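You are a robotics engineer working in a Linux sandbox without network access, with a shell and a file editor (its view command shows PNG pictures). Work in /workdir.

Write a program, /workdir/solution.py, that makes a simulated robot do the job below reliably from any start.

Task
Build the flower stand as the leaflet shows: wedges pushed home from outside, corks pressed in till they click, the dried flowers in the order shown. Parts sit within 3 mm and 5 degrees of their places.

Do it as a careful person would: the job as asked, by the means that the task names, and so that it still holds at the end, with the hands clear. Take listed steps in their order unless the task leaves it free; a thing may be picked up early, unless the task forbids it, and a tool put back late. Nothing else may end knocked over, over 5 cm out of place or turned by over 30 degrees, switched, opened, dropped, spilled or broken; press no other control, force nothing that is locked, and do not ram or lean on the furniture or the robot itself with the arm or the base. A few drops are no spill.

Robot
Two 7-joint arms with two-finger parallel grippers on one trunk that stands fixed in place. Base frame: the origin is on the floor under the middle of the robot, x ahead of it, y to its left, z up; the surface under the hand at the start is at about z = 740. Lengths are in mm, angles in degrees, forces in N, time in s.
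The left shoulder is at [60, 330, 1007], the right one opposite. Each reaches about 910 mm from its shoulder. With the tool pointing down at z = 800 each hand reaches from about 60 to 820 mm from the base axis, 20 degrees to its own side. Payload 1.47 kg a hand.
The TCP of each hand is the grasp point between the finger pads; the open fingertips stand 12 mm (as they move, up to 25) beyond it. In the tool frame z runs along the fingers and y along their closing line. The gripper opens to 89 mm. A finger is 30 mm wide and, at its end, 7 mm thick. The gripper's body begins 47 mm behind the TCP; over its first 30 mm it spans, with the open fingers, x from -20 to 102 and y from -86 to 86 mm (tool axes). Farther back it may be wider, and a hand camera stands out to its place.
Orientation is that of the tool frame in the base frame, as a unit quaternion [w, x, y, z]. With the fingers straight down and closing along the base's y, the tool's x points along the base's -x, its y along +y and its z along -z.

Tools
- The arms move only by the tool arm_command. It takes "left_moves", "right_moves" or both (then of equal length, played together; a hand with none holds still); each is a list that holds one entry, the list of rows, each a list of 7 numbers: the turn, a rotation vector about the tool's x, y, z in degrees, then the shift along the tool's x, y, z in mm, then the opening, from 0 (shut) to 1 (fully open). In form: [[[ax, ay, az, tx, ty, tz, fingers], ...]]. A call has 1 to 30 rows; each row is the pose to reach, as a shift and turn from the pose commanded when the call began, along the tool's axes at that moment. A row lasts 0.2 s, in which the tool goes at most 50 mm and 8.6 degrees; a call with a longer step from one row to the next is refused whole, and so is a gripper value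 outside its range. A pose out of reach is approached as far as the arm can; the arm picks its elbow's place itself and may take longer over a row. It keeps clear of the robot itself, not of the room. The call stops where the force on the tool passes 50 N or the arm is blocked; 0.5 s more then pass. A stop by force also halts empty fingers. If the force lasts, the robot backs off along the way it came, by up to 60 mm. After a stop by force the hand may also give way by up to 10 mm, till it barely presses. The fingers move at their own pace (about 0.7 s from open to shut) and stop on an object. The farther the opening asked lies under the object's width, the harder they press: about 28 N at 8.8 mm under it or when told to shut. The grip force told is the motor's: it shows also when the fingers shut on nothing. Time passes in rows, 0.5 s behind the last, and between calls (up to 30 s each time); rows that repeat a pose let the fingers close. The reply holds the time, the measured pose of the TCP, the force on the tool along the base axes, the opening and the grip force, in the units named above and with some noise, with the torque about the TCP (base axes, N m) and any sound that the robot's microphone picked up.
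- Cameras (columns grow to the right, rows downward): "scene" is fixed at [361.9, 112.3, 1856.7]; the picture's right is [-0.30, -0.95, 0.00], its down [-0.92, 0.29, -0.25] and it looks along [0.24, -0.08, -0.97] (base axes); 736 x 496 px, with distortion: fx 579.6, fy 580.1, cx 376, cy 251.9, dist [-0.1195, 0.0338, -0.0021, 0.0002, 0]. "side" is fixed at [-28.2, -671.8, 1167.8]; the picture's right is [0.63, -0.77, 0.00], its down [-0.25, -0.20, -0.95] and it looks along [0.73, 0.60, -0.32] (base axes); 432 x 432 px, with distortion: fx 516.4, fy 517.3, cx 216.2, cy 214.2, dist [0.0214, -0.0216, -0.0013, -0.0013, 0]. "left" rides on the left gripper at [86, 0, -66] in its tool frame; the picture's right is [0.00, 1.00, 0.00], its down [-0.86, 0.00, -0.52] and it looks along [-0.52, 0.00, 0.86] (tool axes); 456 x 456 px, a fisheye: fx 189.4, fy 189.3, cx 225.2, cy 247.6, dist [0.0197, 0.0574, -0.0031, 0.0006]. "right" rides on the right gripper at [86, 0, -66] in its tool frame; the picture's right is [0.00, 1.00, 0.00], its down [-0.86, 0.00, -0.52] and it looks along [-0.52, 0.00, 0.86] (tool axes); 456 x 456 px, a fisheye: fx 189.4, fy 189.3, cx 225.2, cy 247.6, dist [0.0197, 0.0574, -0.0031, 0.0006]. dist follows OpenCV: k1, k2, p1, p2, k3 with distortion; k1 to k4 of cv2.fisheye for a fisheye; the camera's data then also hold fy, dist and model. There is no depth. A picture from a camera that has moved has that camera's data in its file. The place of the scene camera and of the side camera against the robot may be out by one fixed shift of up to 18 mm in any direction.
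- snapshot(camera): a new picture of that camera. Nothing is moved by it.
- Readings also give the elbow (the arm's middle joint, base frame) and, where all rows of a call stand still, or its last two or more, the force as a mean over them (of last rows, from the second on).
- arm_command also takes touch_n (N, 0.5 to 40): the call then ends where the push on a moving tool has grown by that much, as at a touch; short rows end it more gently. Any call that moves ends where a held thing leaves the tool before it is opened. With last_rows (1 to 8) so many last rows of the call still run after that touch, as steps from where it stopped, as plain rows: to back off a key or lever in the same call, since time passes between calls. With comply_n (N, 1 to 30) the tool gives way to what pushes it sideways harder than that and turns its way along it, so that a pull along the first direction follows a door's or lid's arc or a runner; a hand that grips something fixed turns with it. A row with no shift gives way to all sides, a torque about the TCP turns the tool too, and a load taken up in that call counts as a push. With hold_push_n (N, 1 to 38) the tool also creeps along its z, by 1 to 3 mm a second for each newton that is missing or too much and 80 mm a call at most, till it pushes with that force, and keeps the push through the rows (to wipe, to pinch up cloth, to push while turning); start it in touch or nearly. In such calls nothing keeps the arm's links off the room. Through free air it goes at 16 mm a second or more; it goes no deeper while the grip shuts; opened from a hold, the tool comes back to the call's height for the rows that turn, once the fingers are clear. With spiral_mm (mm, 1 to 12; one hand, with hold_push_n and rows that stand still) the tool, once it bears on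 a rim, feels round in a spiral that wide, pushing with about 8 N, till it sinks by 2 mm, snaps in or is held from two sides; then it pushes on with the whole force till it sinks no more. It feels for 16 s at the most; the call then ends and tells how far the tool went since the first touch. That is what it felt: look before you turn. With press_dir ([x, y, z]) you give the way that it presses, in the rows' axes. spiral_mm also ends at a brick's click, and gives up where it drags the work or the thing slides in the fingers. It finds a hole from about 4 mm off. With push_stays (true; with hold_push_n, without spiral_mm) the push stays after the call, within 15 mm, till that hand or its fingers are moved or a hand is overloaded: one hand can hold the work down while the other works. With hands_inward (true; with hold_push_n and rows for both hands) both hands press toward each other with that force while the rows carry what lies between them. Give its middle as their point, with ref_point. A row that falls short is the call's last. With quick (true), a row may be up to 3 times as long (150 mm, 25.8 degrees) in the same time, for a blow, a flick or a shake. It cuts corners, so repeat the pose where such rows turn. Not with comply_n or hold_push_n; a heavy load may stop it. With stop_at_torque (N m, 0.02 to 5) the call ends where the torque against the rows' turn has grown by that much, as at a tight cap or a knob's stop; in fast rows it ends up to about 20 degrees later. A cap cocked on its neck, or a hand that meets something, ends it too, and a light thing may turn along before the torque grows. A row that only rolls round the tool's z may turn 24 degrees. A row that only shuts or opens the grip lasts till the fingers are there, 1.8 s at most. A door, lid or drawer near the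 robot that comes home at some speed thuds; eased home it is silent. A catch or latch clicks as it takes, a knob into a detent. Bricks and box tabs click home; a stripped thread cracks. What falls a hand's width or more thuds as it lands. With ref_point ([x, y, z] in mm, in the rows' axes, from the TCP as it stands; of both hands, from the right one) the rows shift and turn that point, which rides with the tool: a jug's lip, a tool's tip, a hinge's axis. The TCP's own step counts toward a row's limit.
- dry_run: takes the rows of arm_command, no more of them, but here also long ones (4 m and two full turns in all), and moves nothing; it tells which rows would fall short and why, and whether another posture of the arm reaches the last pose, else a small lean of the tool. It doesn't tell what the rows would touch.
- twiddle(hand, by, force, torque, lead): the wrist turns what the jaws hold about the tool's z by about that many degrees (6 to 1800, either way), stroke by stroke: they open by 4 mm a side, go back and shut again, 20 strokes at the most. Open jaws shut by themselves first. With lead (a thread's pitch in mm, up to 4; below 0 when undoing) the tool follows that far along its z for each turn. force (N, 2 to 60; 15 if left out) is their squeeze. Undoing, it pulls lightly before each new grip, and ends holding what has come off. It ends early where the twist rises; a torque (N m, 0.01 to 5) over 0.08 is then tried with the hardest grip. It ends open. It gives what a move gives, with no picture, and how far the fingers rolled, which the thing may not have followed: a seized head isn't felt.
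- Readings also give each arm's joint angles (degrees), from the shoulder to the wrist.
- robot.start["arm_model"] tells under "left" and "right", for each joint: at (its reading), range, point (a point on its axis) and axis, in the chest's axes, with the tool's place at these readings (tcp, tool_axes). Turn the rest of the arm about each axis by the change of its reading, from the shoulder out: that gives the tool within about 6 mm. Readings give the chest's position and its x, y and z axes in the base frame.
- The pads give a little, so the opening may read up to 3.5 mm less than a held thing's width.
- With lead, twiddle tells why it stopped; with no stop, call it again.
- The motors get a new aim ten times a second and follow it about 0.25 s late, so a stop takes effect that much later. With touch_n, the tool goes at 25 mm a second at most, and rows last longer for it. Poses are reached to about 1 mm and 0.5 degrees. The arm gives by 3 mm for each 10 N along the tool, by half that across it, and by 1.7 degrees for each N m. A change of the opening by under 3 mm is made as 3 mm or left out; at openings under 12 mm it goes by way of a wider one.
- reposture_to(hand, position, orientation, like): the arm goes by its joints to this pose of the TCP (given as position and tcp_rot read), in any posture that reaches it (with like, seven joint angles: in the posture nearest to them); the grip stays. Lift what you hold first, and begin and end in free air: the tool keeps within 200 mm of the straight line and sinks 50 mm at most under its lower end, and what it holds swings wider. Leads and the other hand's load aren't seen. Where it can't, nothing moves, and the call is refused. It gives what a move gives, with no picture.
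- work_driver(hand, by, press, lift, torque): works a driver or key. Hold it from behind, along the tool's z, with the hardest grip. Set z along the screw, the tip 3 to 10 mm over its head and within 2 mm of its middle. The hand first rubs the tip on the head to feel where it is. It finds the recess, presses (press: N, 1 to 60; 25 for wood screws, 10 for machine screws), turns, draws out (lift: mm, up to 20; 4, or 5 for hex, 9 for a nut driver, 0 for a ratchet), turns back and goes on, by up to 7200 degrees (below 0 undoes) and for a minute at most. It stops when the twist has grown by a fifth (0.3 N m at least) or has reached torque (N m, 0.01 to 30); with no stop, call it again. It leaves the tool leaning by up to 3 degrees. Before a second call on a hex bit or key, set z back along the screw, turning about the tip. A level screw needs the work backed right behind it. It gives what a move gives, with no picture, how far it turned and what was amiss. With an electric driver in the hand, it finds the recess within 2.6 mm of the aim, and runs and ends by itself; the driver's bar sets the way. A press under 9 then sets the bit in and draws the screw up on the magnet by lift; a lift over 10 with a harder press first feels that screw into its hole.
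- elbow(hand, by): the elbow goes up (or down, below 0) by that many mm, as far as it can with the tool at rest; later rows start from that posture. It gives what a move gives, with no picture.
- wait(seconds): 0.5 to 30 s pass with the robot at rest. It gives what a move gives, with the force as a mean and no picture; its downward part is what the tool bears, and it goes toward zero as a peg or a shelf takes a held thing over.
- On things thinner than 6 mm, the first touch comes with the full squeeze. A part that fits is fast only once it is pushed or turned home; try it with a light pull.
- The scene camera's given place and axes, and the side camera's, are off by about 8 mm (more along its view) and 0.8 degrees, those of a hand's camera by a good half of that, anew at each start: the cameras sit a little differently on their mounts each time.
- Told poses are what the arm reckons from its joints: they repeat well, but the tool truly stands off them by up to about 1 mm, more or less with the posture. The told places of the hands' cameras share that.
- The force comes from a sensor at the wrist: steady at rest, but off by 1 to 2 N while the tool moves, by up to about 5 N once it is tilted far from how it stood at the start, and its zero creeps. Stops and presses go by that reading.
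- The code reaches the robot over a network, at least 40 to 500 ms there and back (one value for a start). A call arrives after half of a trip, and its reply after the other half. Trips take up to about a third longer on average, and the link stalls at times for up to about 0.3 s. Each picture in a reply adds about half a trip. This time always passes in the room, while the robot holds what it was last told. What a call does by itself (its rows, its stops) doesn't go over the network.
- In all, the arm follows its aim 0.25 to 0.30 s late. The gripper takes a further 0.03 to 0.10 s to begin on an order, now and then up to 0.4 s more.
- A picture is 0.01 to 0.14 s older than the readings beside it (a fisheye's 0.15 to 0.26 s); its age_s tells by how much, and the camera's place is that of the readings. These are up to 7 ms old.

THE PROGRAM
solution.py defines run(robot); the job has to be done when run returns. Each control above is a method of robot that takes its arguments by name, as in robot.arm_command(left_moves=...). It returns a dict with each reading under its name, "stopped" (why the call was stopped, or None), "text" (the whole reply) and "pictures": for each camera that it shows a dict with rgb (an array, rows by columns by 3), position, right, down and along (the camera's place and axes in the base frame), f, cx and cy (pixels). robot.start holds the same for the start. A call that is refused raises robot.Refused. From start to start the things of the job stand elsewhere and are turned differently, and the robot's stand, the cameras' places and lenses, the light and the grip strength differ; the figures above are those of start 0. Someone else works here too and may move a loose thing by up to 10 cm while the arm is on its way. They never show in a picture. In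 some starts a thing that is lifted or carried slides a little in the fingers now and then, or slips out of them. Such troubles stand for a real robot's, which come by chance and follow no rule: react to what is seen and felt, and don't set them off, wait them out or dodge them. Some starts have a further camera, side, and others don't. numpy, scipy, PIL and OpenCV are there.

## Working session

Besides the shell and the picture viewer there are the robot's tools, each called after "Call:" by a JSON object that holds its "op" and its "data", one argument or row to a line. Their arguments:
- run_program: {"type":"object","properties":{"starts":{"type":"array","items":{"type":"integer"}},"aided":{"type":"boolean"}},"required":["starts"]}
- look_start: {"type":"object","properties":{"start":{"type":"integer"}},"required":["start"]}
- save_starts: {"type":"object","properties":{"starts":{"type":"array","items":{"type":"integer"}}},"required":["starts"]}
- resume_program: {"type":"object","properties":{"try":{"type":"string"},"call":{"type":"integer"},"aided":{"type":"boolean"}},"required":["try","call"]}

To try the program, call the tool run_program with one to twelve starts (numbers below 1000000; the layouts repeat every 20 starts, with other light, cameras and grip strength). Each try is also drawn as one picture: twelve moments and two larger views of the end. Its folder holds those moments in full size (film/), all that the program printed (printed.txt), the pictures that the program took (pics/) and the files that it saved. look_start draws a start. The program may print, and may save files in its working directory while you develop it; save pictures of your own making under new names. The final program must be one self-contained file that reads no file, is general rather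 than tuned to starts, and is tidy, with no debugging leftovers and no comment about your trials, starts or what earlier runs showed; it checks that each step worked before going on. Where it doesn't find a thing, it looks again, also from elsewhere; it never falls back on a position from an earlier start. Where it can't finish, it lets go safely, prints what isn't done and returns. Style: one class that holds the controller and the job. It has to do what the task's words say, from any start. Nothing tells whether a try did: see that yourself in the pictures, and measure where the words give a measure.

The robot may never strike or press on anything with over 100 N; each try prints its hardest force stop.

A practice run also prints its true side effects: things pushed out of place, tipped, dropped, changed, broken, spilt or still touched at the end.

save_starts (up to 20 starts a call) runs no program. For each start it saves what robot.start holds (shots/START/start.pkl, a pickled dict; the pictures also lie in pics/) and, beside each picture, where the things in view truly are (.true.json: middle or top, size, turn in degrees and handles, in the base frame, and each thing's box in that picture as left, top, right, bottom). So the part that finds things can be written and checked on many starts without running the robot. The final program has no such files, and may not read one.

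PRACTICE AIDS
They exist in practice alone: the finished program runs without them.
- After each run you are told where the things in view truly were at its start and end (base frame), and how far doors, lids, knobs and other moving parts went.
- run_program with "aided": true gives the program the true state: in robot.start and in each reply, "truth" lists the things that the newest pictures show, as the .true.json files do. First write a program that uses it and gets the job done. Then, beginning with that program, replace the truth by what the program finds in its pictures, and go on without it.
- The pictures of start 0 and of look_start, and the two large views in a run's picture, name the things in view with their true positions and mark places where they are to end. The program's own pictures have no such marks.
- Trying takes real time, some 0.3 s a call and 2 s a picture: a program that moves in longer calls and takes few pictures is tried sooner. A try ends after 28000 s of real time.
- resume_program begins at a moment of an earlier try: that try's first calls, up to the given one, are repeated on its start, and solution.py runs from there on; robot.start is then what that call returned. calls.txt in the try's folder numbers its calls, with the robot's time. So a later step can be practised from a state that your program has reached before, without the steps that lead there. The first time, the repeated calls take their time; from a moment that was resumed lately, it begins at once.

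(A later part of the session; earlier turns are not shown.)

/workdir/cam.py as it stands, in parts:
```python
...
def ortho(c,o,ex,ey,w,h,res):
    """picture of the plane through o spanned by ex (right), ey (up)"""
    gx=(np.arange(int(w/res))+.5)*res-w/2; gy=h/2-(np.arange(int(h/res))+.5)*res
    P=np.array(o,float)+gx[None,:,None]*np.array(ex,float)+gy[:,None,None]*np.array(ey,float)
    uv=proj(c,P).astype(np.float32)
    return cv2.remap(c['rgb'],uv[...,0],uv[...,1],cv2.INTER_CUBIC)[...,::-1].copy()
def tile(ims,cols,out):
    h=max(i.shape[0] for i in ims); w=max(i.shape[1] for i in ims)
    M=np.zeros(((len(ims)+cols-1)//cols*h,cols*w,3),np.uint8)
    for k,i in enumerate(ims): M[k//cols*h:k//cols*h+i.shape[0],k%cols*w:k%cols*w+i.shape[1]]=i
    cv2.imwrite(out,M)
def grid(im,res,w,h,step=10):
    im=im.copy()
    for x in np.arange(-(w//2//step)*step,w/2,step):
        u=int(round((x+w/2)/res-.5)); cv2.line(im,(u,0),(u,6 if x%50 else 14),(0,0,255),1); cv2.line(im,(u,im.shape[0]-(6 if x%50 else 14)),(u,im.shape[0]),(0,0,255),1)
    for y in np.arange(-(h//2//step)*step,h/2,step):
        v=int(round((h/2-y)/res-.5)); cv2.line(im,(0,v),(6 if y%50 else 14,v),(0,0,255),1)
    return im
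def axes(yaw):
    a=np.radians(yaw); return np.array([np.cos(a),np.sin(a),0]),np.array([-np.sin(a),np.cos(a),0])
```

```bash
cd /workdir; ls; cat src/00_head.py; cat src/30_arm.py; cat exp_kin.py; cat exp_survey.py; cat cam.py; cat truth.py
```

```text
cam.py
exp_kin.py
exp_survey.py
explore1.py
mont.py
pics
runs
shots
solution.py
src
start0
tmp
truth.py
"""Builds the flower stand of the leaflet with a two-armed robot.

Lengths are in mm, angles in degrees and forces in N. A pose is a 4x4 matrix in the base frame.
"""
from types import SimpleNamespace as Record

import cv2
import numpy as np
from scipy import ndimage
from scipy.spatial.transform import Rotation

HANDS = ('left', 'right')
X, Y, Z = np.eye(3)


# ---------------------------------------------------------------- geometry

def pose(position=(0, 0, 0), axes=np.eye(3)):
    result = np.eye(4)
    result[:3, :3], result[:3, 3] = axes, position
    return result


def shift(x=0.0, y=0.0, z=0.0):
    return pose((x, y, z))


def turn(axis, degrees):
    return pose(axes=cv2.Rodrigues(np.radians(degrees) * np.asarray(axis, float))[0])


def inverse(a):
    return pose(-a[:3, 3] @ a[:3, :3], a[:3, :3].T)


def carry(a, points):
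    return np.asarray(points) @ a[:3, :3].T + a[:3, 3]


def moved(a, by):
    return pose(a[:3, 3] + by, a[:3, :3])


def norm(v):
    return np.sqrt(np.sum(np.square(v), axis=-1))


def unit(v):
    return v / (norm(v)[..., None] + 1e-12)


def turn_between(a, b):
    """The rotation vector, in a's axes, that turns pose a into pose b."""
    return Rotation.from_matrix(a[:3, :3].T @ b[:3, :3]).as_rotvec(degrees=True)


def blend(a, b, share):
    return moved(a @ turn(turn_between(a, b), share), share * (b - a)[:3, 3])


def heading(v):
    return np.degrees(np.arctan2(v[1], v[0]))


def tool_pose(position, yaw, lean=0.0):
    """Fingers down, the camera looking toward yaw; a lean swings the fingers that way."""
    return moved(turn(Z, yaw) @ turn(Y, 180 - lean), position)

    # ------------------------------------------------------------ kinematics

    def read_arm(self, hand):
        start = self.robot.start
        model = start['arm_model'][hand]
        chest = pose(start['chest position'], np.array(start['chest axes']).T)
        axes = unit(np.array(model['axis']) @ chest[:3, :3].T)
        return Record(at=np.array(model['at']), range=np.array(model['range']), axes=axes,
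                      skew=np.cross(np.eye(3), axes[:, None]), points=carry(chest, model['point']),
                      tool=self.tool(hand))

    def forward(self, hand, joints):
        """Tool axes, TCP, joint axes and joint points for each row of joint angles."""
        arm = self.arms[hand]
        change = np.radians(joints - arm.at)[..., None, None]
        turns = np.eye(3) + np.sin(change) * arm.skew + (1 - np.cos(change)) * (arm.skew @ arm.skew)
        frame, offset = np.tile(np.eye(3), (len(joints), 1, 1)), np.zeros((len(joints), 3))
        axes, points = [], []
        for k in range(7):
            axes.append(frame @ arm.axes[k])
            points.append(frame @ arm.points[k] + offset)
            frame = frame @ turns[:, k]
            offset = points[k] - frame @ arm.points[k]
        return (frame @ arm.tool[:3, :3], frame @ arm.tool[:3, 3] + offset,
                np.stack(axes, 1), np.stack(points, 1))

    @staticmethod
    def strain(joints):
        """How awkward postures are, and the slope of that by joint."""
        beyond = joints - np.clip(joints, EASY_JOINTS[0], EASY_JOINTS[1])
        return ((joints ** 2) @ JOINT_WEIGHTS + (beyond ** 2).sum(-1) / 200,
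                2 * joints * JOINT_WEIGHTS + beyond / 100)

    def upright_posture(self, hand, poses):
        """A first guess at the joints: elbow up, arm in one plane, the last joint turned to suit."""
        arm = self.arms[hand]
        wrist = poses[:, :3, 3] - 240 * poses[:, :3, 2] - arm.points[0]
        joints = np.tile([0.0, 20, 0, 95, 0, 70, 0], (len(poses), 1))
        joints[:, 0] = heading(wrist.T) * arm.axes[0, 2]
        frame, _, axes, _ = self.forward(hand, joints)
        rest = frame.transpose(0, 2, 1) @ poses[:, :3, :3]
        roll = np.degrees(np.arctan2(rest[:, 1, 0] - rest[:, 0, 1], rest[:, 0, 0] + rest[:, 1, 1]))
        joints[:, 6] = roll * np.sum(axes[:, 6] * frame[:, :, 2], -1)
        return joints

    def postures(self, hand, poses, like=None):
        """Joint angles for each pose, and their strain: infinite where the pose is out of reach."""
        poses = np.asarray(poses)
        joints = self.upright_posture(hand, poses) if like is None else np.zeros((len(poses), 7)) + like
        for step in range(22):
            frame, tcp, axes, points = self.forward(hand, joints)
            twist = Rotation.from_matrix(poses[:, :3, :3] @ frame.transpose(0, 2, 1)).as_rotvec()
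            error = np.concatenate([(poses[:, :3, 3] - tcp) / 300, twist], 1)
            columns = np.concatenate([np.cross(axes, tcp[:, None] - points) / 300, axes], 2)
            rows = columns.transpose(0, 2, 1)
            drift = np.zeros_like(joints)
            if like is None and step < 16:
                drift = np.clip(-self.strain(joints)[1], -0.25, 0.25)
            wanted = error[..., None] - rows @ drift[..., None]
            change = drift + (columns @ np.linalg.solve(rows @ columns + 4e-4 * np.eye(6), wanted))[..., 0]
            change /= np.maximum(1, np.abs(change).max(1, keepdims=True) / 0.45)
            joints = np.clip(joints + np.degrees(change), JOINT_LIMITS[0], JOINT_LIMITS[1])
            if like is not None and norm(error).max() < 1e-3:
                break
        return joints, np.where(norm(error) < 4e-3, self.strain(joints)[0], np.inf)

JOINT_LIMITS = np.array([[-170, -110, -170, 24, -170, -85, -169], [170, 110, 170, 168, 170, 170, 169]])
EASY_JOINTS = np.array([[-120, -60, -70, 42, -95, 10, -150], [120, 75, 70, 150, 95, 130, 150]])
JOINT_WEIGHTS = np.array([0, 0, 1.2, 0, 0.5, 0, 0.02]) * 1e-4

class B:
    def __init__(self, robot):
        self.robot=robot; self.state=robot.start
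        self.arms={h:self.read_arm(h) for h in HANDS}
    def tool(self,hand):
        return pose(self.state[hand+'_position'],Rotation.from_quat(self.state[hand+'_tcp_rot'],scalar_first=True).as_matrix())
    def call(self,name,**kw):
        import time
        t=time.time(); t0=self.state['time']
        self.state=getattr(self.robot,name)(**kw)
        print(name,'dt %.1f real %.1f'%(self.state['time']-t0,time.time()-t),self.state['stopped'])
        return self.state
    def err(self,h):
        T=self.tool(h); print('   ',h,'err',np.round((T-self.aim[h])[:3,3],1),np.round(turn_between(self.aim[h],T),2),self.state[h+'_joint angles'],self.state[h+'_wrist_force'])
    def rows(self,h,goal,n,still,g=1.):
        a=self.aim[h]; out=[]
        for k in list(range(1,n+1))+[n]*still:
            p=blend(a,goal,k/n); out.append([float(v) for v in np.r_[turn_between(a,p),(inverse(a)@p)[:3,3],g]])
        self.aim[h]=goal
        return [out]
    def jump(self,h,goal):
        q,s=self.postures(h,[goal]); x=Rotation.from_matrix(goal[:3,:3]).as_quat(scalar_first=True)
        print('plan',np.round(q[0],1),s, 'maxdq',np.abs(q[0]-self.state[h+'_joint angles']).max().round(), 'dist',norm((goal-self.aim[h])[:3,3]).round())
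        self.call('reposture_to',hand=h,position=goal[:3,3].tolist(),orientation=x.tolist(),like=q[0].tolist()); self.aim[h]=goal; self.err(h)
    def snap(self,c):
        o=self.robot.snapshot(camera=c); self.shots.append((c,o['pictures'][c],{k:v for k,v in self.state.items() if k!='pictures'}))
        if c in HANDS: print('      cam',np.round(carry(inverse(self.tool(c)),o['pictures'][c]['position']),2))

def run(robot):
    import pickle
    b=B(robot); b.shots=[]; b.aim={h:b.tool(h) for h in HANDS}
    tr=robot.start['truth']; tr=tr['things'] if isinstance(tr,dict) and 'things' in tr else tr
    if isinstance(tr,dict): tr=[t for v in tr.values() for t in (v['things'] if isinstance(v,dict) else v)]
    get=lambda n:np.array([t for t in tr if t['name']==n][0]['centre'])
    cr=get('slate sign')+[95,0,0]; cl=get('pale rail')*0.6+get('stand plinth')*0.4
    cl[1]=max(cl[1],cr[1]+440)
    def view(c,dx,dy):
        yaw=heading([-dx,-dy]); T=tool_pose((0,0,0),yaw,6)
        cam=np.array([min(c[0],610)+dx,c[1]+dy,1015]); return moved(T,cam-carry(T,[86,0,-66]))
    pat=[(-140,-150),(90,-140),(90,140),(-140,150)]
    for k,(dx,dy) in enumerate(pat):
        g={'left':view(cl,dx,dy),'right':view(cr,dx,dy)}
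        if k==0:
            for h in ('right','left'): b.jump(h,g[h])
        else:
            n=int(max(np.ceil(norm(turn_between(b.aim[h],g[h]))/22) for h in HANDS))
            b.call('arm_command',left_moves=b.rows('left',g['left'],n,3),right_moves=b.rows('right',g['right'],n,3),quick=True)
            for h in HANDS: b.err(h)
        for h in HANDS: b.snap(h)
    b.call('wait',seconds=0.5)
    for h in HANDS: b.err(h)
    b.snap('left')
    pickle.dump((b.shots,tr,robot.start),open('shots.pkl','wb'))
    for d,still in (((0,0,0),1),((0.5,0,0),0),((0.5,0,0),2),((0,-1,0),0),((0,0,-10),0),((0,0,0),1)):
        b.call('arm_command',left_moves=b.rows('left',moved(b.aim['left'],d),1,still)); b.err('left')
import numpy as np, cv2, pickle
from scipy.spatial.transform import Rotation as Rot
def quat2R(q): return Rot.from_quat([q[1],q[2],q[3],q[0]]).as_matrix()
def camR(c):
    u,_,vt=np.linalg.svd(np.c_[c['right'],c['down'],c['along']]); return u@vt
def proj_local(c,P):
    k=c['dist']
    if c['model']=='fisheye':
        r=np.hypot(P[...,0],P[...,1])+1e-9; t=np.arctan2(r,P[...,2]); t2=t*t
        s=t*(1+t2*(k[0]+t2*(k[1]+t2*(k[2]+t2*k[3]))))/r
        x,y=P[...,0]*s,P[...,1]*s
    else:
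        a,b=P[...,0]/P[...,2],P[...,1]/P[...,2]; r2=a*a+b*b
        s=1+r2*(k[0]+r2*(k[1]+r2*k[4]))
        x=a*s+2*k[2]*a*b+k[3]*(r2+2*a*a); y=b*s+k[2]*(r2+2*b*b)+2*k[3]*a*b
    return np.stack([c['f']*x+c['cx'],c['fy']*y+c['cy']],-1)
def proj(c,P): return proj_local(c,(np.asarray(P,float)-c['position'])@camR(c))
def virt(c,target,half,size=500,up=(0,0,1)):
    """pinhole view from the camera's centre toward target; half = mm at target"""
    d=np.array(target,float)-c['position']; D=np.linalg.norm(d); d/=D
    r=np.cross(d,up); r/=np.linalg.norm(r); dn=np.cross(d,r)
    g=(np.arange(size)-(size-1)/2)*2*half/size
    P=np.array(target,float)+g[None,:,None]*r+g[:,None,None]*dn
    uv=proj(c,P).astype(np.float32)
    return cv2.remap(c['rgb'],uv[...,0],uv[...,1],cv2.INTER_CUBIC)[...,::-1].copy()
def ortho(c,o,ex,ey,w,h,res):
    """picture of the plane through o spanned by ex (right), ey (up)"""
    gx=(np.arange(int(w/res))+.5)*res-w/2; gy=h/2-(np.arange(int(h/res))+.5)*res
    P=np.array(o,float)+gx[None,:,None]*np.array(ex,float)+gy[:,None,None]*np.array(ey,float)
    uv=proj(c,P).astype(np.float32)
    return cv2.remap(c['rgb'],uv[...,0],uv[...,1],cv2.INTER_CUBIC)[...,::-1].copy()
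def tile(ims,cols,out):
    h=max(i.shape[0] for i in ims); w=max(i.shape[1] for i in ims)
    M=np.zeros(((len(ims)+cols-1)//cols*h,cols*w,3),np.uint8)
    for k,i in enumerate(ims): M[k//cols*h:k//cols*h+i.shape[0],k%cols*w:k%cols*w+i.shape[1]]=i
    cv2.imwrite(out,M)
def grid(im,res,w,h,step=10):
    im=im.copy()
    for x in np.arange(-(w//2//step)*step,w/2,step):
        u=int(round((x+w/2)/res-.5)); cv2.line(im,(u,0),(u,6 if x%50 else 14),(0,0,255),1); cv2.line(im,(u,im.shape[0]-(6 if x%50 else 14)),(u,im.shape[0]),(0,0,255),1)
    for y in np.arange(-(h//2//step)*step,h/2,step):
        v=int(round((h/2-y)/res-.5)); cv2.line(im,(0,v),(6 if y%50 else 14,v),(0,0,255),1)
    return im
def axes(yaw):
    a=np.radians(yaw); return np.array([np.cos(a),np.sin(a),0]),np.array([-np.sin(a),np.cos(a),0])
import json,glob,pickle
def things(s):
    out=[]
    for f in sorted(glob.glob(f'shots/{s}/pics/*.true.json')):
        for t in json.load(open(f))['things']:
            if not any(o['name']==t['name'] and o['centre']==t['centre'] for o in out): out.append(t)
    return sorted(out,key=lambda t:t['name'])
if __name__=='__main__':
    import collections
    by=collections.defaultdict(list)
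    for s in range(20):
        for t in things(s): by[t['name']].append((s,t))
    for n in by:
        print('==',n,by[n][0][1]['size'], len(by[n]))
        if 'stem' in n and 'lav' not in n: continue
        if n=='dark rail': continue
        last=None; line=''
        for s,t in by[n]:
            if s!=last: line+=('\n' if n in('wedge','glass tube','stepped post') or s%3==0 else ' | ')+f'{s}:'; last=s
            c=t['centre']; line+=f" ({c[0]:.0f},{c[1]:.0f},{c[2]:.0f} y{t['yaw']:.0f} t{t['tilt']})"
        print(line)
    for s in range(20):
        d=pickle.load(open(f'shots/{s}/start.pkl','rb'))
        print(s,list(d['pictures']),d['left_position'],d['right_position'],d['chest position'], round(d['pictures']['left']['f']),round(d['pictures']['right']['f']),d['pictures']['left']['rgb'].shape[:2],d['pictures']['left']['model'])
```

View /workdir/start0/pics/000_scene.png

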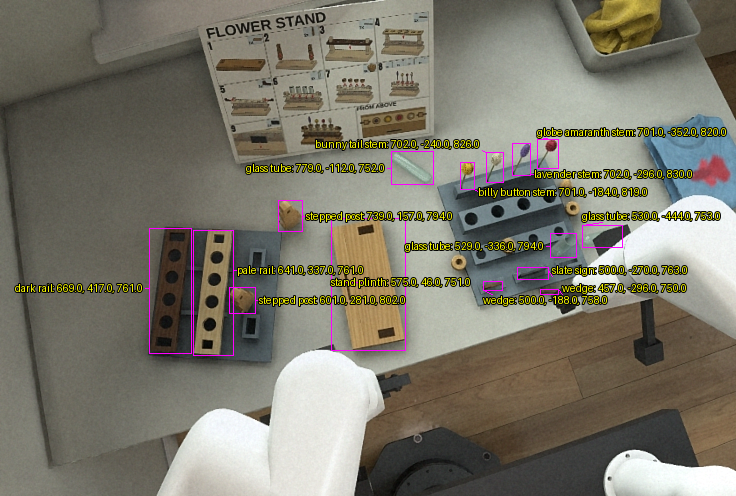

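```bash
cd /workdir; cat > tmp/v1.py <<'E'
import sys,pickle,numpy as np,cv2
sys.path.insert(0,'.')
from cam import *
s=sys.argv[1]
shots,tr,st=pickle.load(open(f'runs/005_start{s}/shots.pkl','rb'))
ims=[p['rgb'][...,::-1] for c,p,_ in shots[:8]]
tile([ims[i] for i in (0,2,4,6,1,3,5,7)],4,'tmp/a.png')
for t in tr: print(t)
E
python3 tmp/v1.py 12 | head -8 | cut -c1-400; python3 truth.py | head -120 | cut -c1-220
```

```text
{'name': 'stand plinth', 'centre': [661.0, -113.0, 751.0], 'size': [244.0, 100.0, 22.0], 'yaw': 167.0, 'tilt': 0, 'foot_top_z': [740.0, 762.0]}
{'name': 'slate sign', 'centre': [500.0, -370.0, 763.0], 'size': [56.0, 4.0, 30.0], 'yaw': -90.0, 'tilt': 0, 'foot_top_z': [748.0, 778.0]}
{'name': 'stepped post', 'centre': [626.0, -4.0, 760.0], 'size': [16.0, 42.0, 108.0], 'yaw': 79.0, 'tilt': 78, 'foot_top_z': [740.0, 779.0]}
{'name': 'stepped post', 'centre': [528.0, 0.0, 748.0], 'size': [16.0, 42.0, 108.0], 'yaw': 166.0, 'tilt': 90, 'foot_top_z': [740.0, 756.0]}
{'name': 'dark rail', 'centre': [611.0, 287.0, 761.0], 'size': [244.0, 48.0, 10.0], 'yaw': 3.0, 'tilt': 0, 'foot_top_z': [756.0, 766.0]}
{'name': 'pale rail', 'centre': [614.0, 202.0, 761.0], 'size': [244.0, 48.0, 10.0], 'yaw': 3.0, 'tilt': 0, 'foot_top_z': [756.0, 766.0]}
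{'name': 'wedge', 'centre': [449.0, -356.0, 743.0], 'size': [38.0, 6.0, 20.0], 'yaw': -55.0, 'tilt': 90, 'foot_top_z': [740.0, 746.0]}
{'name': 'wedge', 'centre': [446.0, -489.0, 743.0], 'size': [38.0, 6.0, 20.0], 'yaw': 61.0, 'tilt': 90, 'foot_top_z': [740.0, 746.0]}
== billy button stem [24.0, 23.0, 143.0] 20
== bunny tail stem [20.0, 19.0, 156.0] 20
== dark rail [244.0, 48.0, 10.0] 20
== glass tube [25.0, 25.0, 92.0] 80

0: (779,-112,752 y127 t90) (458,-356,786 y140 t0) (529,-336,794 y39 t0) (530,-444,753 y178 t90)
1: (657,-85,786 y-173 t0) (555,-409,752 y177 t90) (635,-248,794 y-90 t0) (458,-177,786 y74 t0)
2: (649,-241,794 y57 t0) (685,-292,794 y-90 t0) (648,-359,794 y124 t0) (675,-455,786 y91 t0)
3: (698,-237,786 y-180 t0) (521,-288,794 y121 t0) (535,-348,794 y146 t0) (660,-489,794 y26 t0)
4: (635,-86,794 y-90 t0) (635,-142,794 y-90 t0) (596,-215,794 y-173 t0) (635,-254,794 y-90 t0)
5: (679,-409,753 y180 t90) (736,-408,753 y-176 t90) (729,-87,786 y-4 t0) (635,-304,794 y-90 t0)
6: (455,-397,786 y-129 t0) (743,-237,786 y-166 t0) (473,-341,794 y-151 t0) (518,-403,786 y-76 t0)
7: (598,-230,794 y-81 t0) (493,17,753 y-1 t90) (745,-220,786 y142 t0) (461,-95,794 y166 t0)
8: (592,-110,794 y69 t0) (722,-88,786 y31 t0) (549,-86,786 y-96 t0) (744,-306,786 y-163 t0)
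9: (482,-101,753 y13 t90) (699,-104,753 y-15 t90) (596,-178,794 y92 t0) (659,-405,786 y-18 t0)
10: (522,-134,794 y-8 t0) (685,-192,794 y-90 t0) (685,-248,794 y-90 t0) (791,-349,786 y4 t0)
11: (691,-51,753 y178 t90) (635,-192,794 y-90 t0) (598,-292,794 y93 t0) (577,-352,786 y-80 t0)
12: (742,-362,786 y166 t0) (752,-552,753 y-160 t90) (625,-189,763 y122 t71) (536,-504,786 y41 t0)
13: (612,-547,752 y-4 t90) (739,-236,786 y-176 t0) (720,-187,752 y177 t90) (528,-204,753 y-169 t90)
14: (599,-185,794 y132 t0) (532,-181,794 y-96 t0) (560,-354,786 y-40 t0) (635,-304,794 y-90 t0)
15: (457,-227,786 y-161 t0) (589,-353,753 y-4 t90) (457,-175,786 y146 t0) (704,-303,786 y-84 t0)
16: (723,-402,786 y-152 t0) (550,-454,753 y-179 t90) (690,-442,753 y-179 t90) (743,-317,786 y-169 t0)
17: (601,-88,786 y131 t0) (540,-85,786 y-165 t0) (791,-344,786 y-93 t0) (667,-397,752 y-4 t90)
18: (598,-198,794 y-127 t0) (522,-190,794 y-64 t0) (635,-298,794 y-90 t0) (497,-453,753 y0 t90)
19: (595,-282,794 y140 t0) (635,-142,794 y-90 t0) (635,-198,794 y-90 t0) (744,-293,786 y172 t0)
== globe amaranth stem [21.0, 20.0, 144.0] 20
== lavender stem [15.0, 14.0, 164.0] 20

0: (702,-296,830 y-90 t1) | 1: (701,-247,830 y-90 t1) | 2: (752,-346,830 y-90 t1)
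3: (701,-397,830 y-90 t1) | 4: (702,-196,830 y-90 t1) | 5: (701,-246,830 y-90 t1)
6: (701,-297,830 y-90 t1) | 7: (696,-181,830 y-86 t1) | 8: (702,-246,830 y-90 t1)
9: (701,-297,830 y-90 t1) | 10: (751,-247,830 y-90 t1) | 11: (702,-246,830 y-90 t1)
12: (702,-396,830 y-90 t1) | 13: (702,-396,830 y-90 t1) | 14: (702,-246,830 y-90 t1)
15: (701,-197,830 y-90 t1) | 16: (702,-297,830 y-90 t2) | 17: (751,-247,830 y-90 t1)
18: (701,-297,830 y-90 t1) | 19: (701,-197,830 y-90 t1)
== pale rail [244.0, 48.0, 10.0] 20

0: (641,337,761 y-19 t0) | 1: (569,367,761 y7 t0) | 2: (628,285,761 y0 t0)
3: (592,228,761 y7 t0) | 4: (558,396,761 y-2 t0) | 5: (658,379,761 y11 t0)
6: (656,320,761 y-1 t0) | 7: (604,406,761 y-3 t0) | 8: (563,373,761 y1 t0)
9: (559,319,761 y3 t0) | 10: (612,359,761 y-6 t0) | 11: (601,371,761 y7 t0)
12: (614,202,761 y3 t0) | 13: (598,229,761 y-2 t0) | 14: (581,386,761 y-7 t0)
15: (592,417,761 y2 t0) | 16: (630,302,761 y-15 t0) | 17: (650,340,761 y0 t0)
18: (576,310,761 y-1 t0) | 19: (625,351,761 y-12 t0)
== slate sign [56.0, 4.0, 30.0] 20

0: (500,-270,763 y-90 t0) | 1: (500,-220,763 y-90 t0) | 2: (550,-320,763 y-90 t0)
3: (500,-370,763 y-90 t0) | 4: (500,-170,763 y-90 t0) | 5: (500,-220,763 y-90 t0)
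6: (500,-270,763 y-90 t0) | 7: (493,-167,763 y-86 t0) | 8: (500,-220,763 y-90 t0)
9: (500,-270,763 y-90 t0) | 10: (550,-220,763 y-90 t0) | 11: (500,-220,763 y-90 t0)
12: (500,-370,763 y-90 t0) | 13: (500,-370,763 y-90 t0) | 14: (500,-220,763 y-90 t0)
15: (500,-170,763 y-90 t0) | 16: (500,-270,763 y-90 t0) | 17: (550,-220,763 y-90 t0)
18: (500,-270,763 y-90 t0) | 19: (500,-170,763 y-90 t0)
== stand plinth [244.0, 100.0, 22.0] 20

0: (575,46,751 y174 t0) | 1: (657,78,751 y172 t0) | 2: (610,-82,751 y-173 t0)
3: (622,-47,751 y-3 t0) | 4: (662,113,751 y70 t0) | 5: (567,72,751 y30 t0)
6: (643,23,751 y58 t0) | 7: (678,122,751 y38 t0) | 8: (569,44,751 y-154 t0)
9: (561,39,751 y108 t0) | 10: (681,54,751 y111 t0) | 11: (673,59,751 y-161 t0)
12: (661,-113,751 y167 t0) | 13: (642,-78,751 y52 t0) | 14: (612,89,751 y87 t0)
15: (625,178,751 y160 t0) | 16: (574,-19,751 y-160 t0) | 17: (651,73,751 y17 t0)
18: (712,25,751 y115 t0) | 19: (656,94,751 y166 t0)
== stepped post [16.0, 42.0, 108.0] 40

0: (601,281,802 y-136 t0) (739,157,794 y-156 t0)
1: (520,154,748 y-27 t90) (578,268,802 y123 t0)
2: (547,112,794 y-162 t0) (601,184,802 y82 t1)
3: (628,161,802 y160 t0) (528,67,794 y131 t0)
4: (566,317,802 y175 t0) (735,327,794 y8 t0)
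5: (551,257,802 y118 t0) (667,313,802 y-10 t0)
6: (461,222,794 y103 t0) (649,267,802 y-81 t0)
7: (596,316,802 y9 t0) (813,334,748 y14 t90)
8: (488,258,802 y151 t1) (542,253,802 y-179 t0)
9: (723,205,794 y5 t0) (590,218,802 y-93 t0)
10: (536,256,802 y-70 t1) (614,273,802 y-73 t0)
11: (718,206,794 y-122 t0) (638,270,802 y147 t1)
12: (626,-4,760 y79 t78) (528,0,748 y166 t90)
13: (531,151,803 y-92 t0) (703,168,802 y117 t1)
14: (539,336,802 y81 t0) (691,190,748 y135 t90)
15: (488,341,802 y167 t0) (714,334,802 y143 t0)
16: (594,216,802 y108 t0) (715,197,802 y74 t0)
17: (857,254,748 y-1 t90) (670,261,802 y159 t0)
18: (462,223,802 y81 t0) (811,228,758 y-86 t99)
19: (622,292,802 y21 t0) (733,258,802 y-176 t0)
== wedge [38.0, 6.0, 20.0] 40

0: (500,-188,758 y90 t0) (457,-296,750 y78 t0)
1: (594,-178,758 y-75 t0) (630,-357,750 y36 t0)
2: (505,-387,750 y53 t0) (576,-374,758 y-99 t0)
3: (453,-269,745 y59 t109) (466,-316,757 y162 t25)
4: (452,-179,754 y-11 t13) (595,-298,756 y77 t19)
5: (747,-160,750 y138 t0) (591,-359,743 y-21 t90)
6: (462,-184,756 y169 t19) (667,-318,758 y77 t0)
7: (516,-141,758 y83 t0) (522,-286,758 y81 t0)
8: (461,-182,755 y167 t18) (501,-358,743 y-159 t90)
9: (673,-300,758 y89 t0) (455,-391,743 y109 t90)
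10: (568,-157,758 y63 t0) (711,-352,750 y-155 t0)
11: (458,-159,755 y23 t16) (455,-317,754 y-32 t15)
12: (449,-356,743 y-55 t90) (446,-489,743 y61 t90)
13: (528,-303,758 y74 t0) (456,-504,750 y-8 t0)
14: (459,-284,755 y29 t17) (466,-354,750 y143 t0)
15: (614,-30,743 y26 t90) (460,-283,743 y90 t90)
16: (461,-198,755 y-144 t20) (456,-173,747 y-31 t98)
17: (706,-92,750 y175 t0) (574,-237,758 y-94 t0)
18: (494,-132,754 y-79 t13) (454,-325,754 y21 t14)
19: (451,-166,743 y-69 t90) (497,-219,758 y167 t0)
0 ['scene', 'right', 'left', 'side'] [364.9, 142.0, 1133.0] [403.6, -226.4, 1106.1] [-0.1, 0.1, 1007.0] 189 189 (456, 456) fisheye
1 ['scene', 'right', 'left', 'side'] [361.3, 151.4, 1090.0] [453.9, -663.8, 1083.9] [0.1, 0.1, 1007.1] 189 189 (456, 456) fisheye
2 ['scene', 'right', 'left', 'side'] [372.5, 122.9, 1105.3] [401.7, -229.9, 1094.6] [0.1, -0.0, 1007.2] 189 189 (456, 456) fisheye
3 ['scene', 'right', 'left', 'side'] [384.8, 73.1, 1063.9] [302.2, -649.1, 1113.8] [0.1, 0.2, 1007.1] 189 189 (456, 456) fisheye
4 ['scene', 'right', 'left', 'side'] [395.6, 240.0, 1061.6] [430.6, -169.3, 1070.4] [0.0, -0.1, 1006.9] 189 189 (456, 456) fisheye
5 ['scene', 'right', 'left', 'side'] [370.0, 129.0, 1095.7] [424.3, -186.1, 1061.5] [0.1, -0.0, 1007.1] 189 189 (456, 456) fisheye
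6 ['scene', 'right', 'left', 'side'] [373.4, 118.8, 1107.1] [344.1, -186.9, 1127.6] [0.0, -0.2, 1007.1] 189 189 (456, 456) fisheye
7 ['scene', 'right', 'left', 'side'] [365.8, 137.9, 1143.4] [360.6, -152.9, 1139.0] [-0.1, 0.1, 1007.0] 189 189 (456, 456) fisheye
8 ['scene', 'right', 'left', 'side'] [418.7, 197.6, 1063.3] [403.3, -227.4, 1094.4] [0.1, 0.1, 1006.9] 189 189 (456, 456) fisheye
9 ['scene', 'right', 'left', 'side'] [437.1, 153.3, 1057.0] [341.4, -615.0, 1100.7] [-0.0, 0.0, 1007.0] 189 189 (456, 456) fisheye
10 ['scene', 'right', 'left', 'side'] [371.1, 124.5, 1092.5] [440.6, -677.5, 1013.7] [-0.1, -0.2, 1007.0] 189 189 (456, 456) fisheye
11 ['scene', 'right', 'left', 'side'] [408.8, 217.5, 1097.8] [410.1, -214.4, 1081.7] [-0.2, -0.1, 1006.8] 189 189 (456, 456) fisheye
12 ['scene', 'right', 'left', 'side'] [318.1, 32.4, 1144.0] [324.8, -219.2, 1132.7] [-0.2, -0.1, 1007.1] 189 189 (456, 456) fisheye
13 ['scene', 'right', 'left', 'side'] [386.0, 67.3, 1056.0] [471.6, -449.6, 1076.0] [-0.1, 0.1, 1006.9] 189 189 (456, 456) fisheye
```

View /workdir/tmp/a.png

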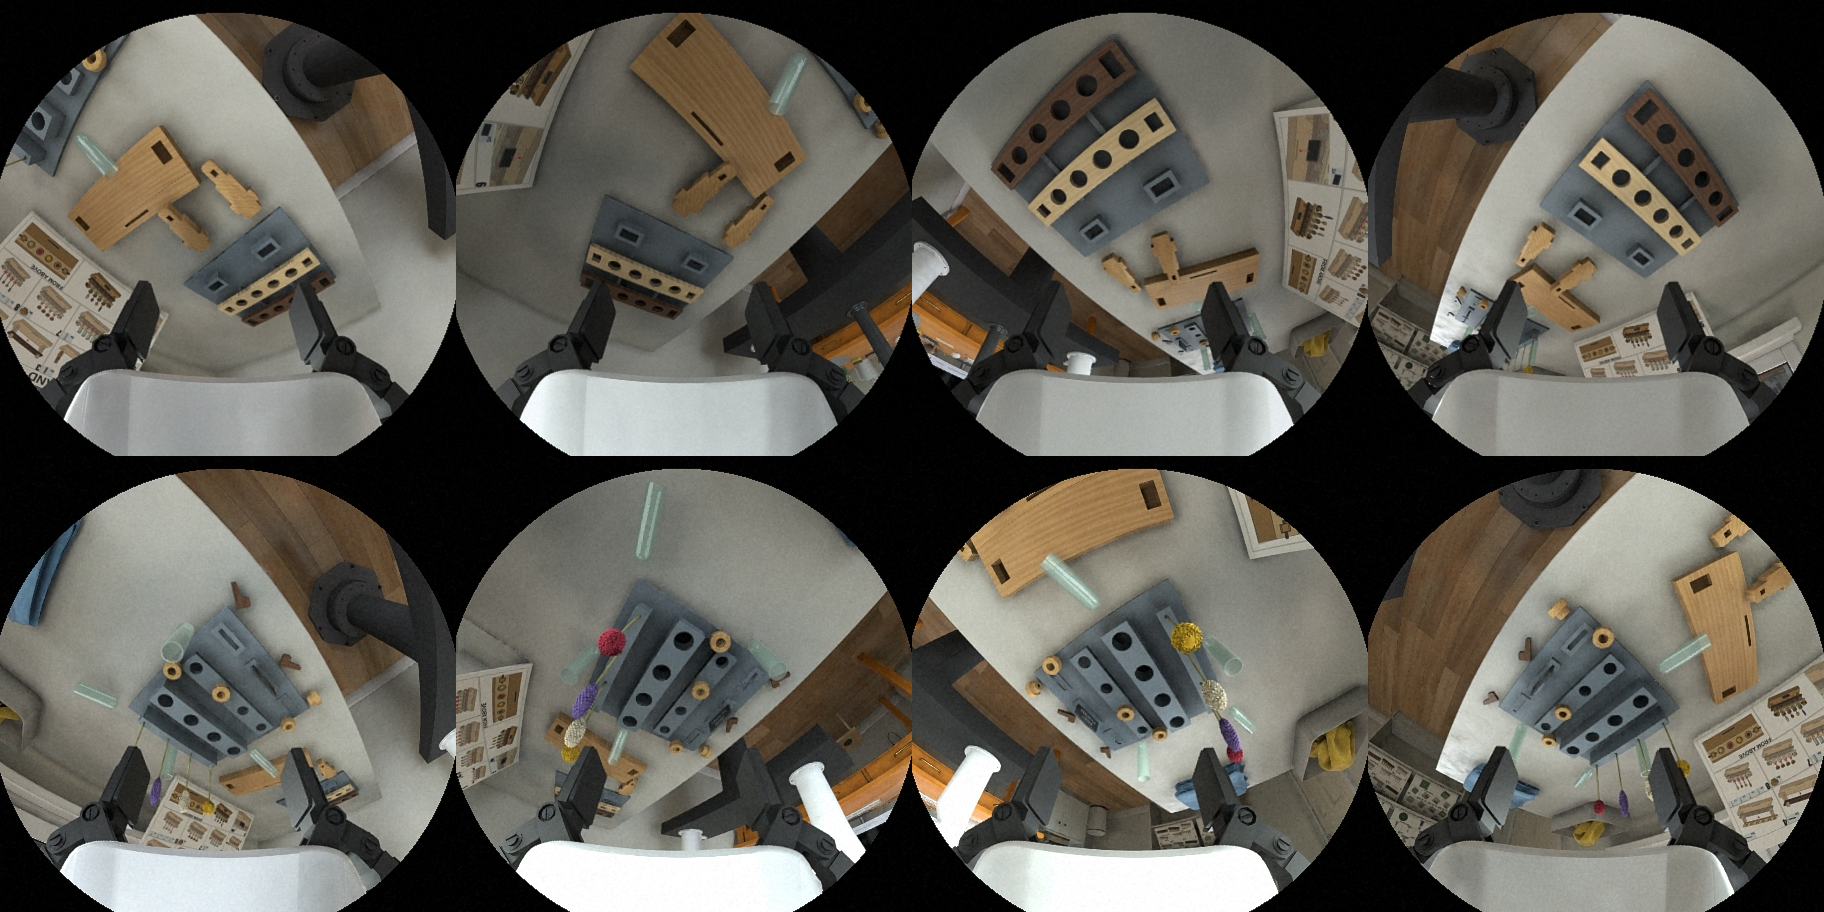

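```bash
cd /workdir; cat > tmp/v2.py <<'E'
import sys,pickle,numpy as np,cv2
sys.path.insert(0,'.')
from cam import *
shots,tr,st=pickle.load(open(f'runs/005_start0/shots.pkl','rb'))
ims=[]
for i in (1,3,5,7):
    c=shots[i][1]
    im=ortho(c,(590,-280,752),(0,-1,0),(1,0,0),360,320,0.5)
    for t in tr:
        if t['name'] in('wedge','slate sign'):
            p=np.array(t['centre']); e=axes(t['yaw'])[0]
            f=lambda q:(int((-(q[1]+280)+180)*2),int((160-(q[0]-590))*2))
            cv2.arrowedLine(im,f(p),f(p+e*30),(0,0,255),1)
    ims.append(grid(im,0.5,360,320))
tile(ims,2,'tmp/a.png')
print([t for t in tr if t['name']=='wedge'])
E
python3 tmp/v2.py
```

```text
[{'name': 'wedge', 'centre': [500.0, -188.0, 758.0], 'size': [38.0, 6.0, 20.0], 'yaw': 90.0, 'tilt': 0, 'foot_top_z': [748.0, 768.0]}, {'name': 'wedge', 'centre': [457.0, -296.0, 750.0], 'size': [38.0, 6.0, 20.0], 'yaw': 78.0, 'tilt': 0, 'foot_top_z': [740.0, 760.0]}]
```

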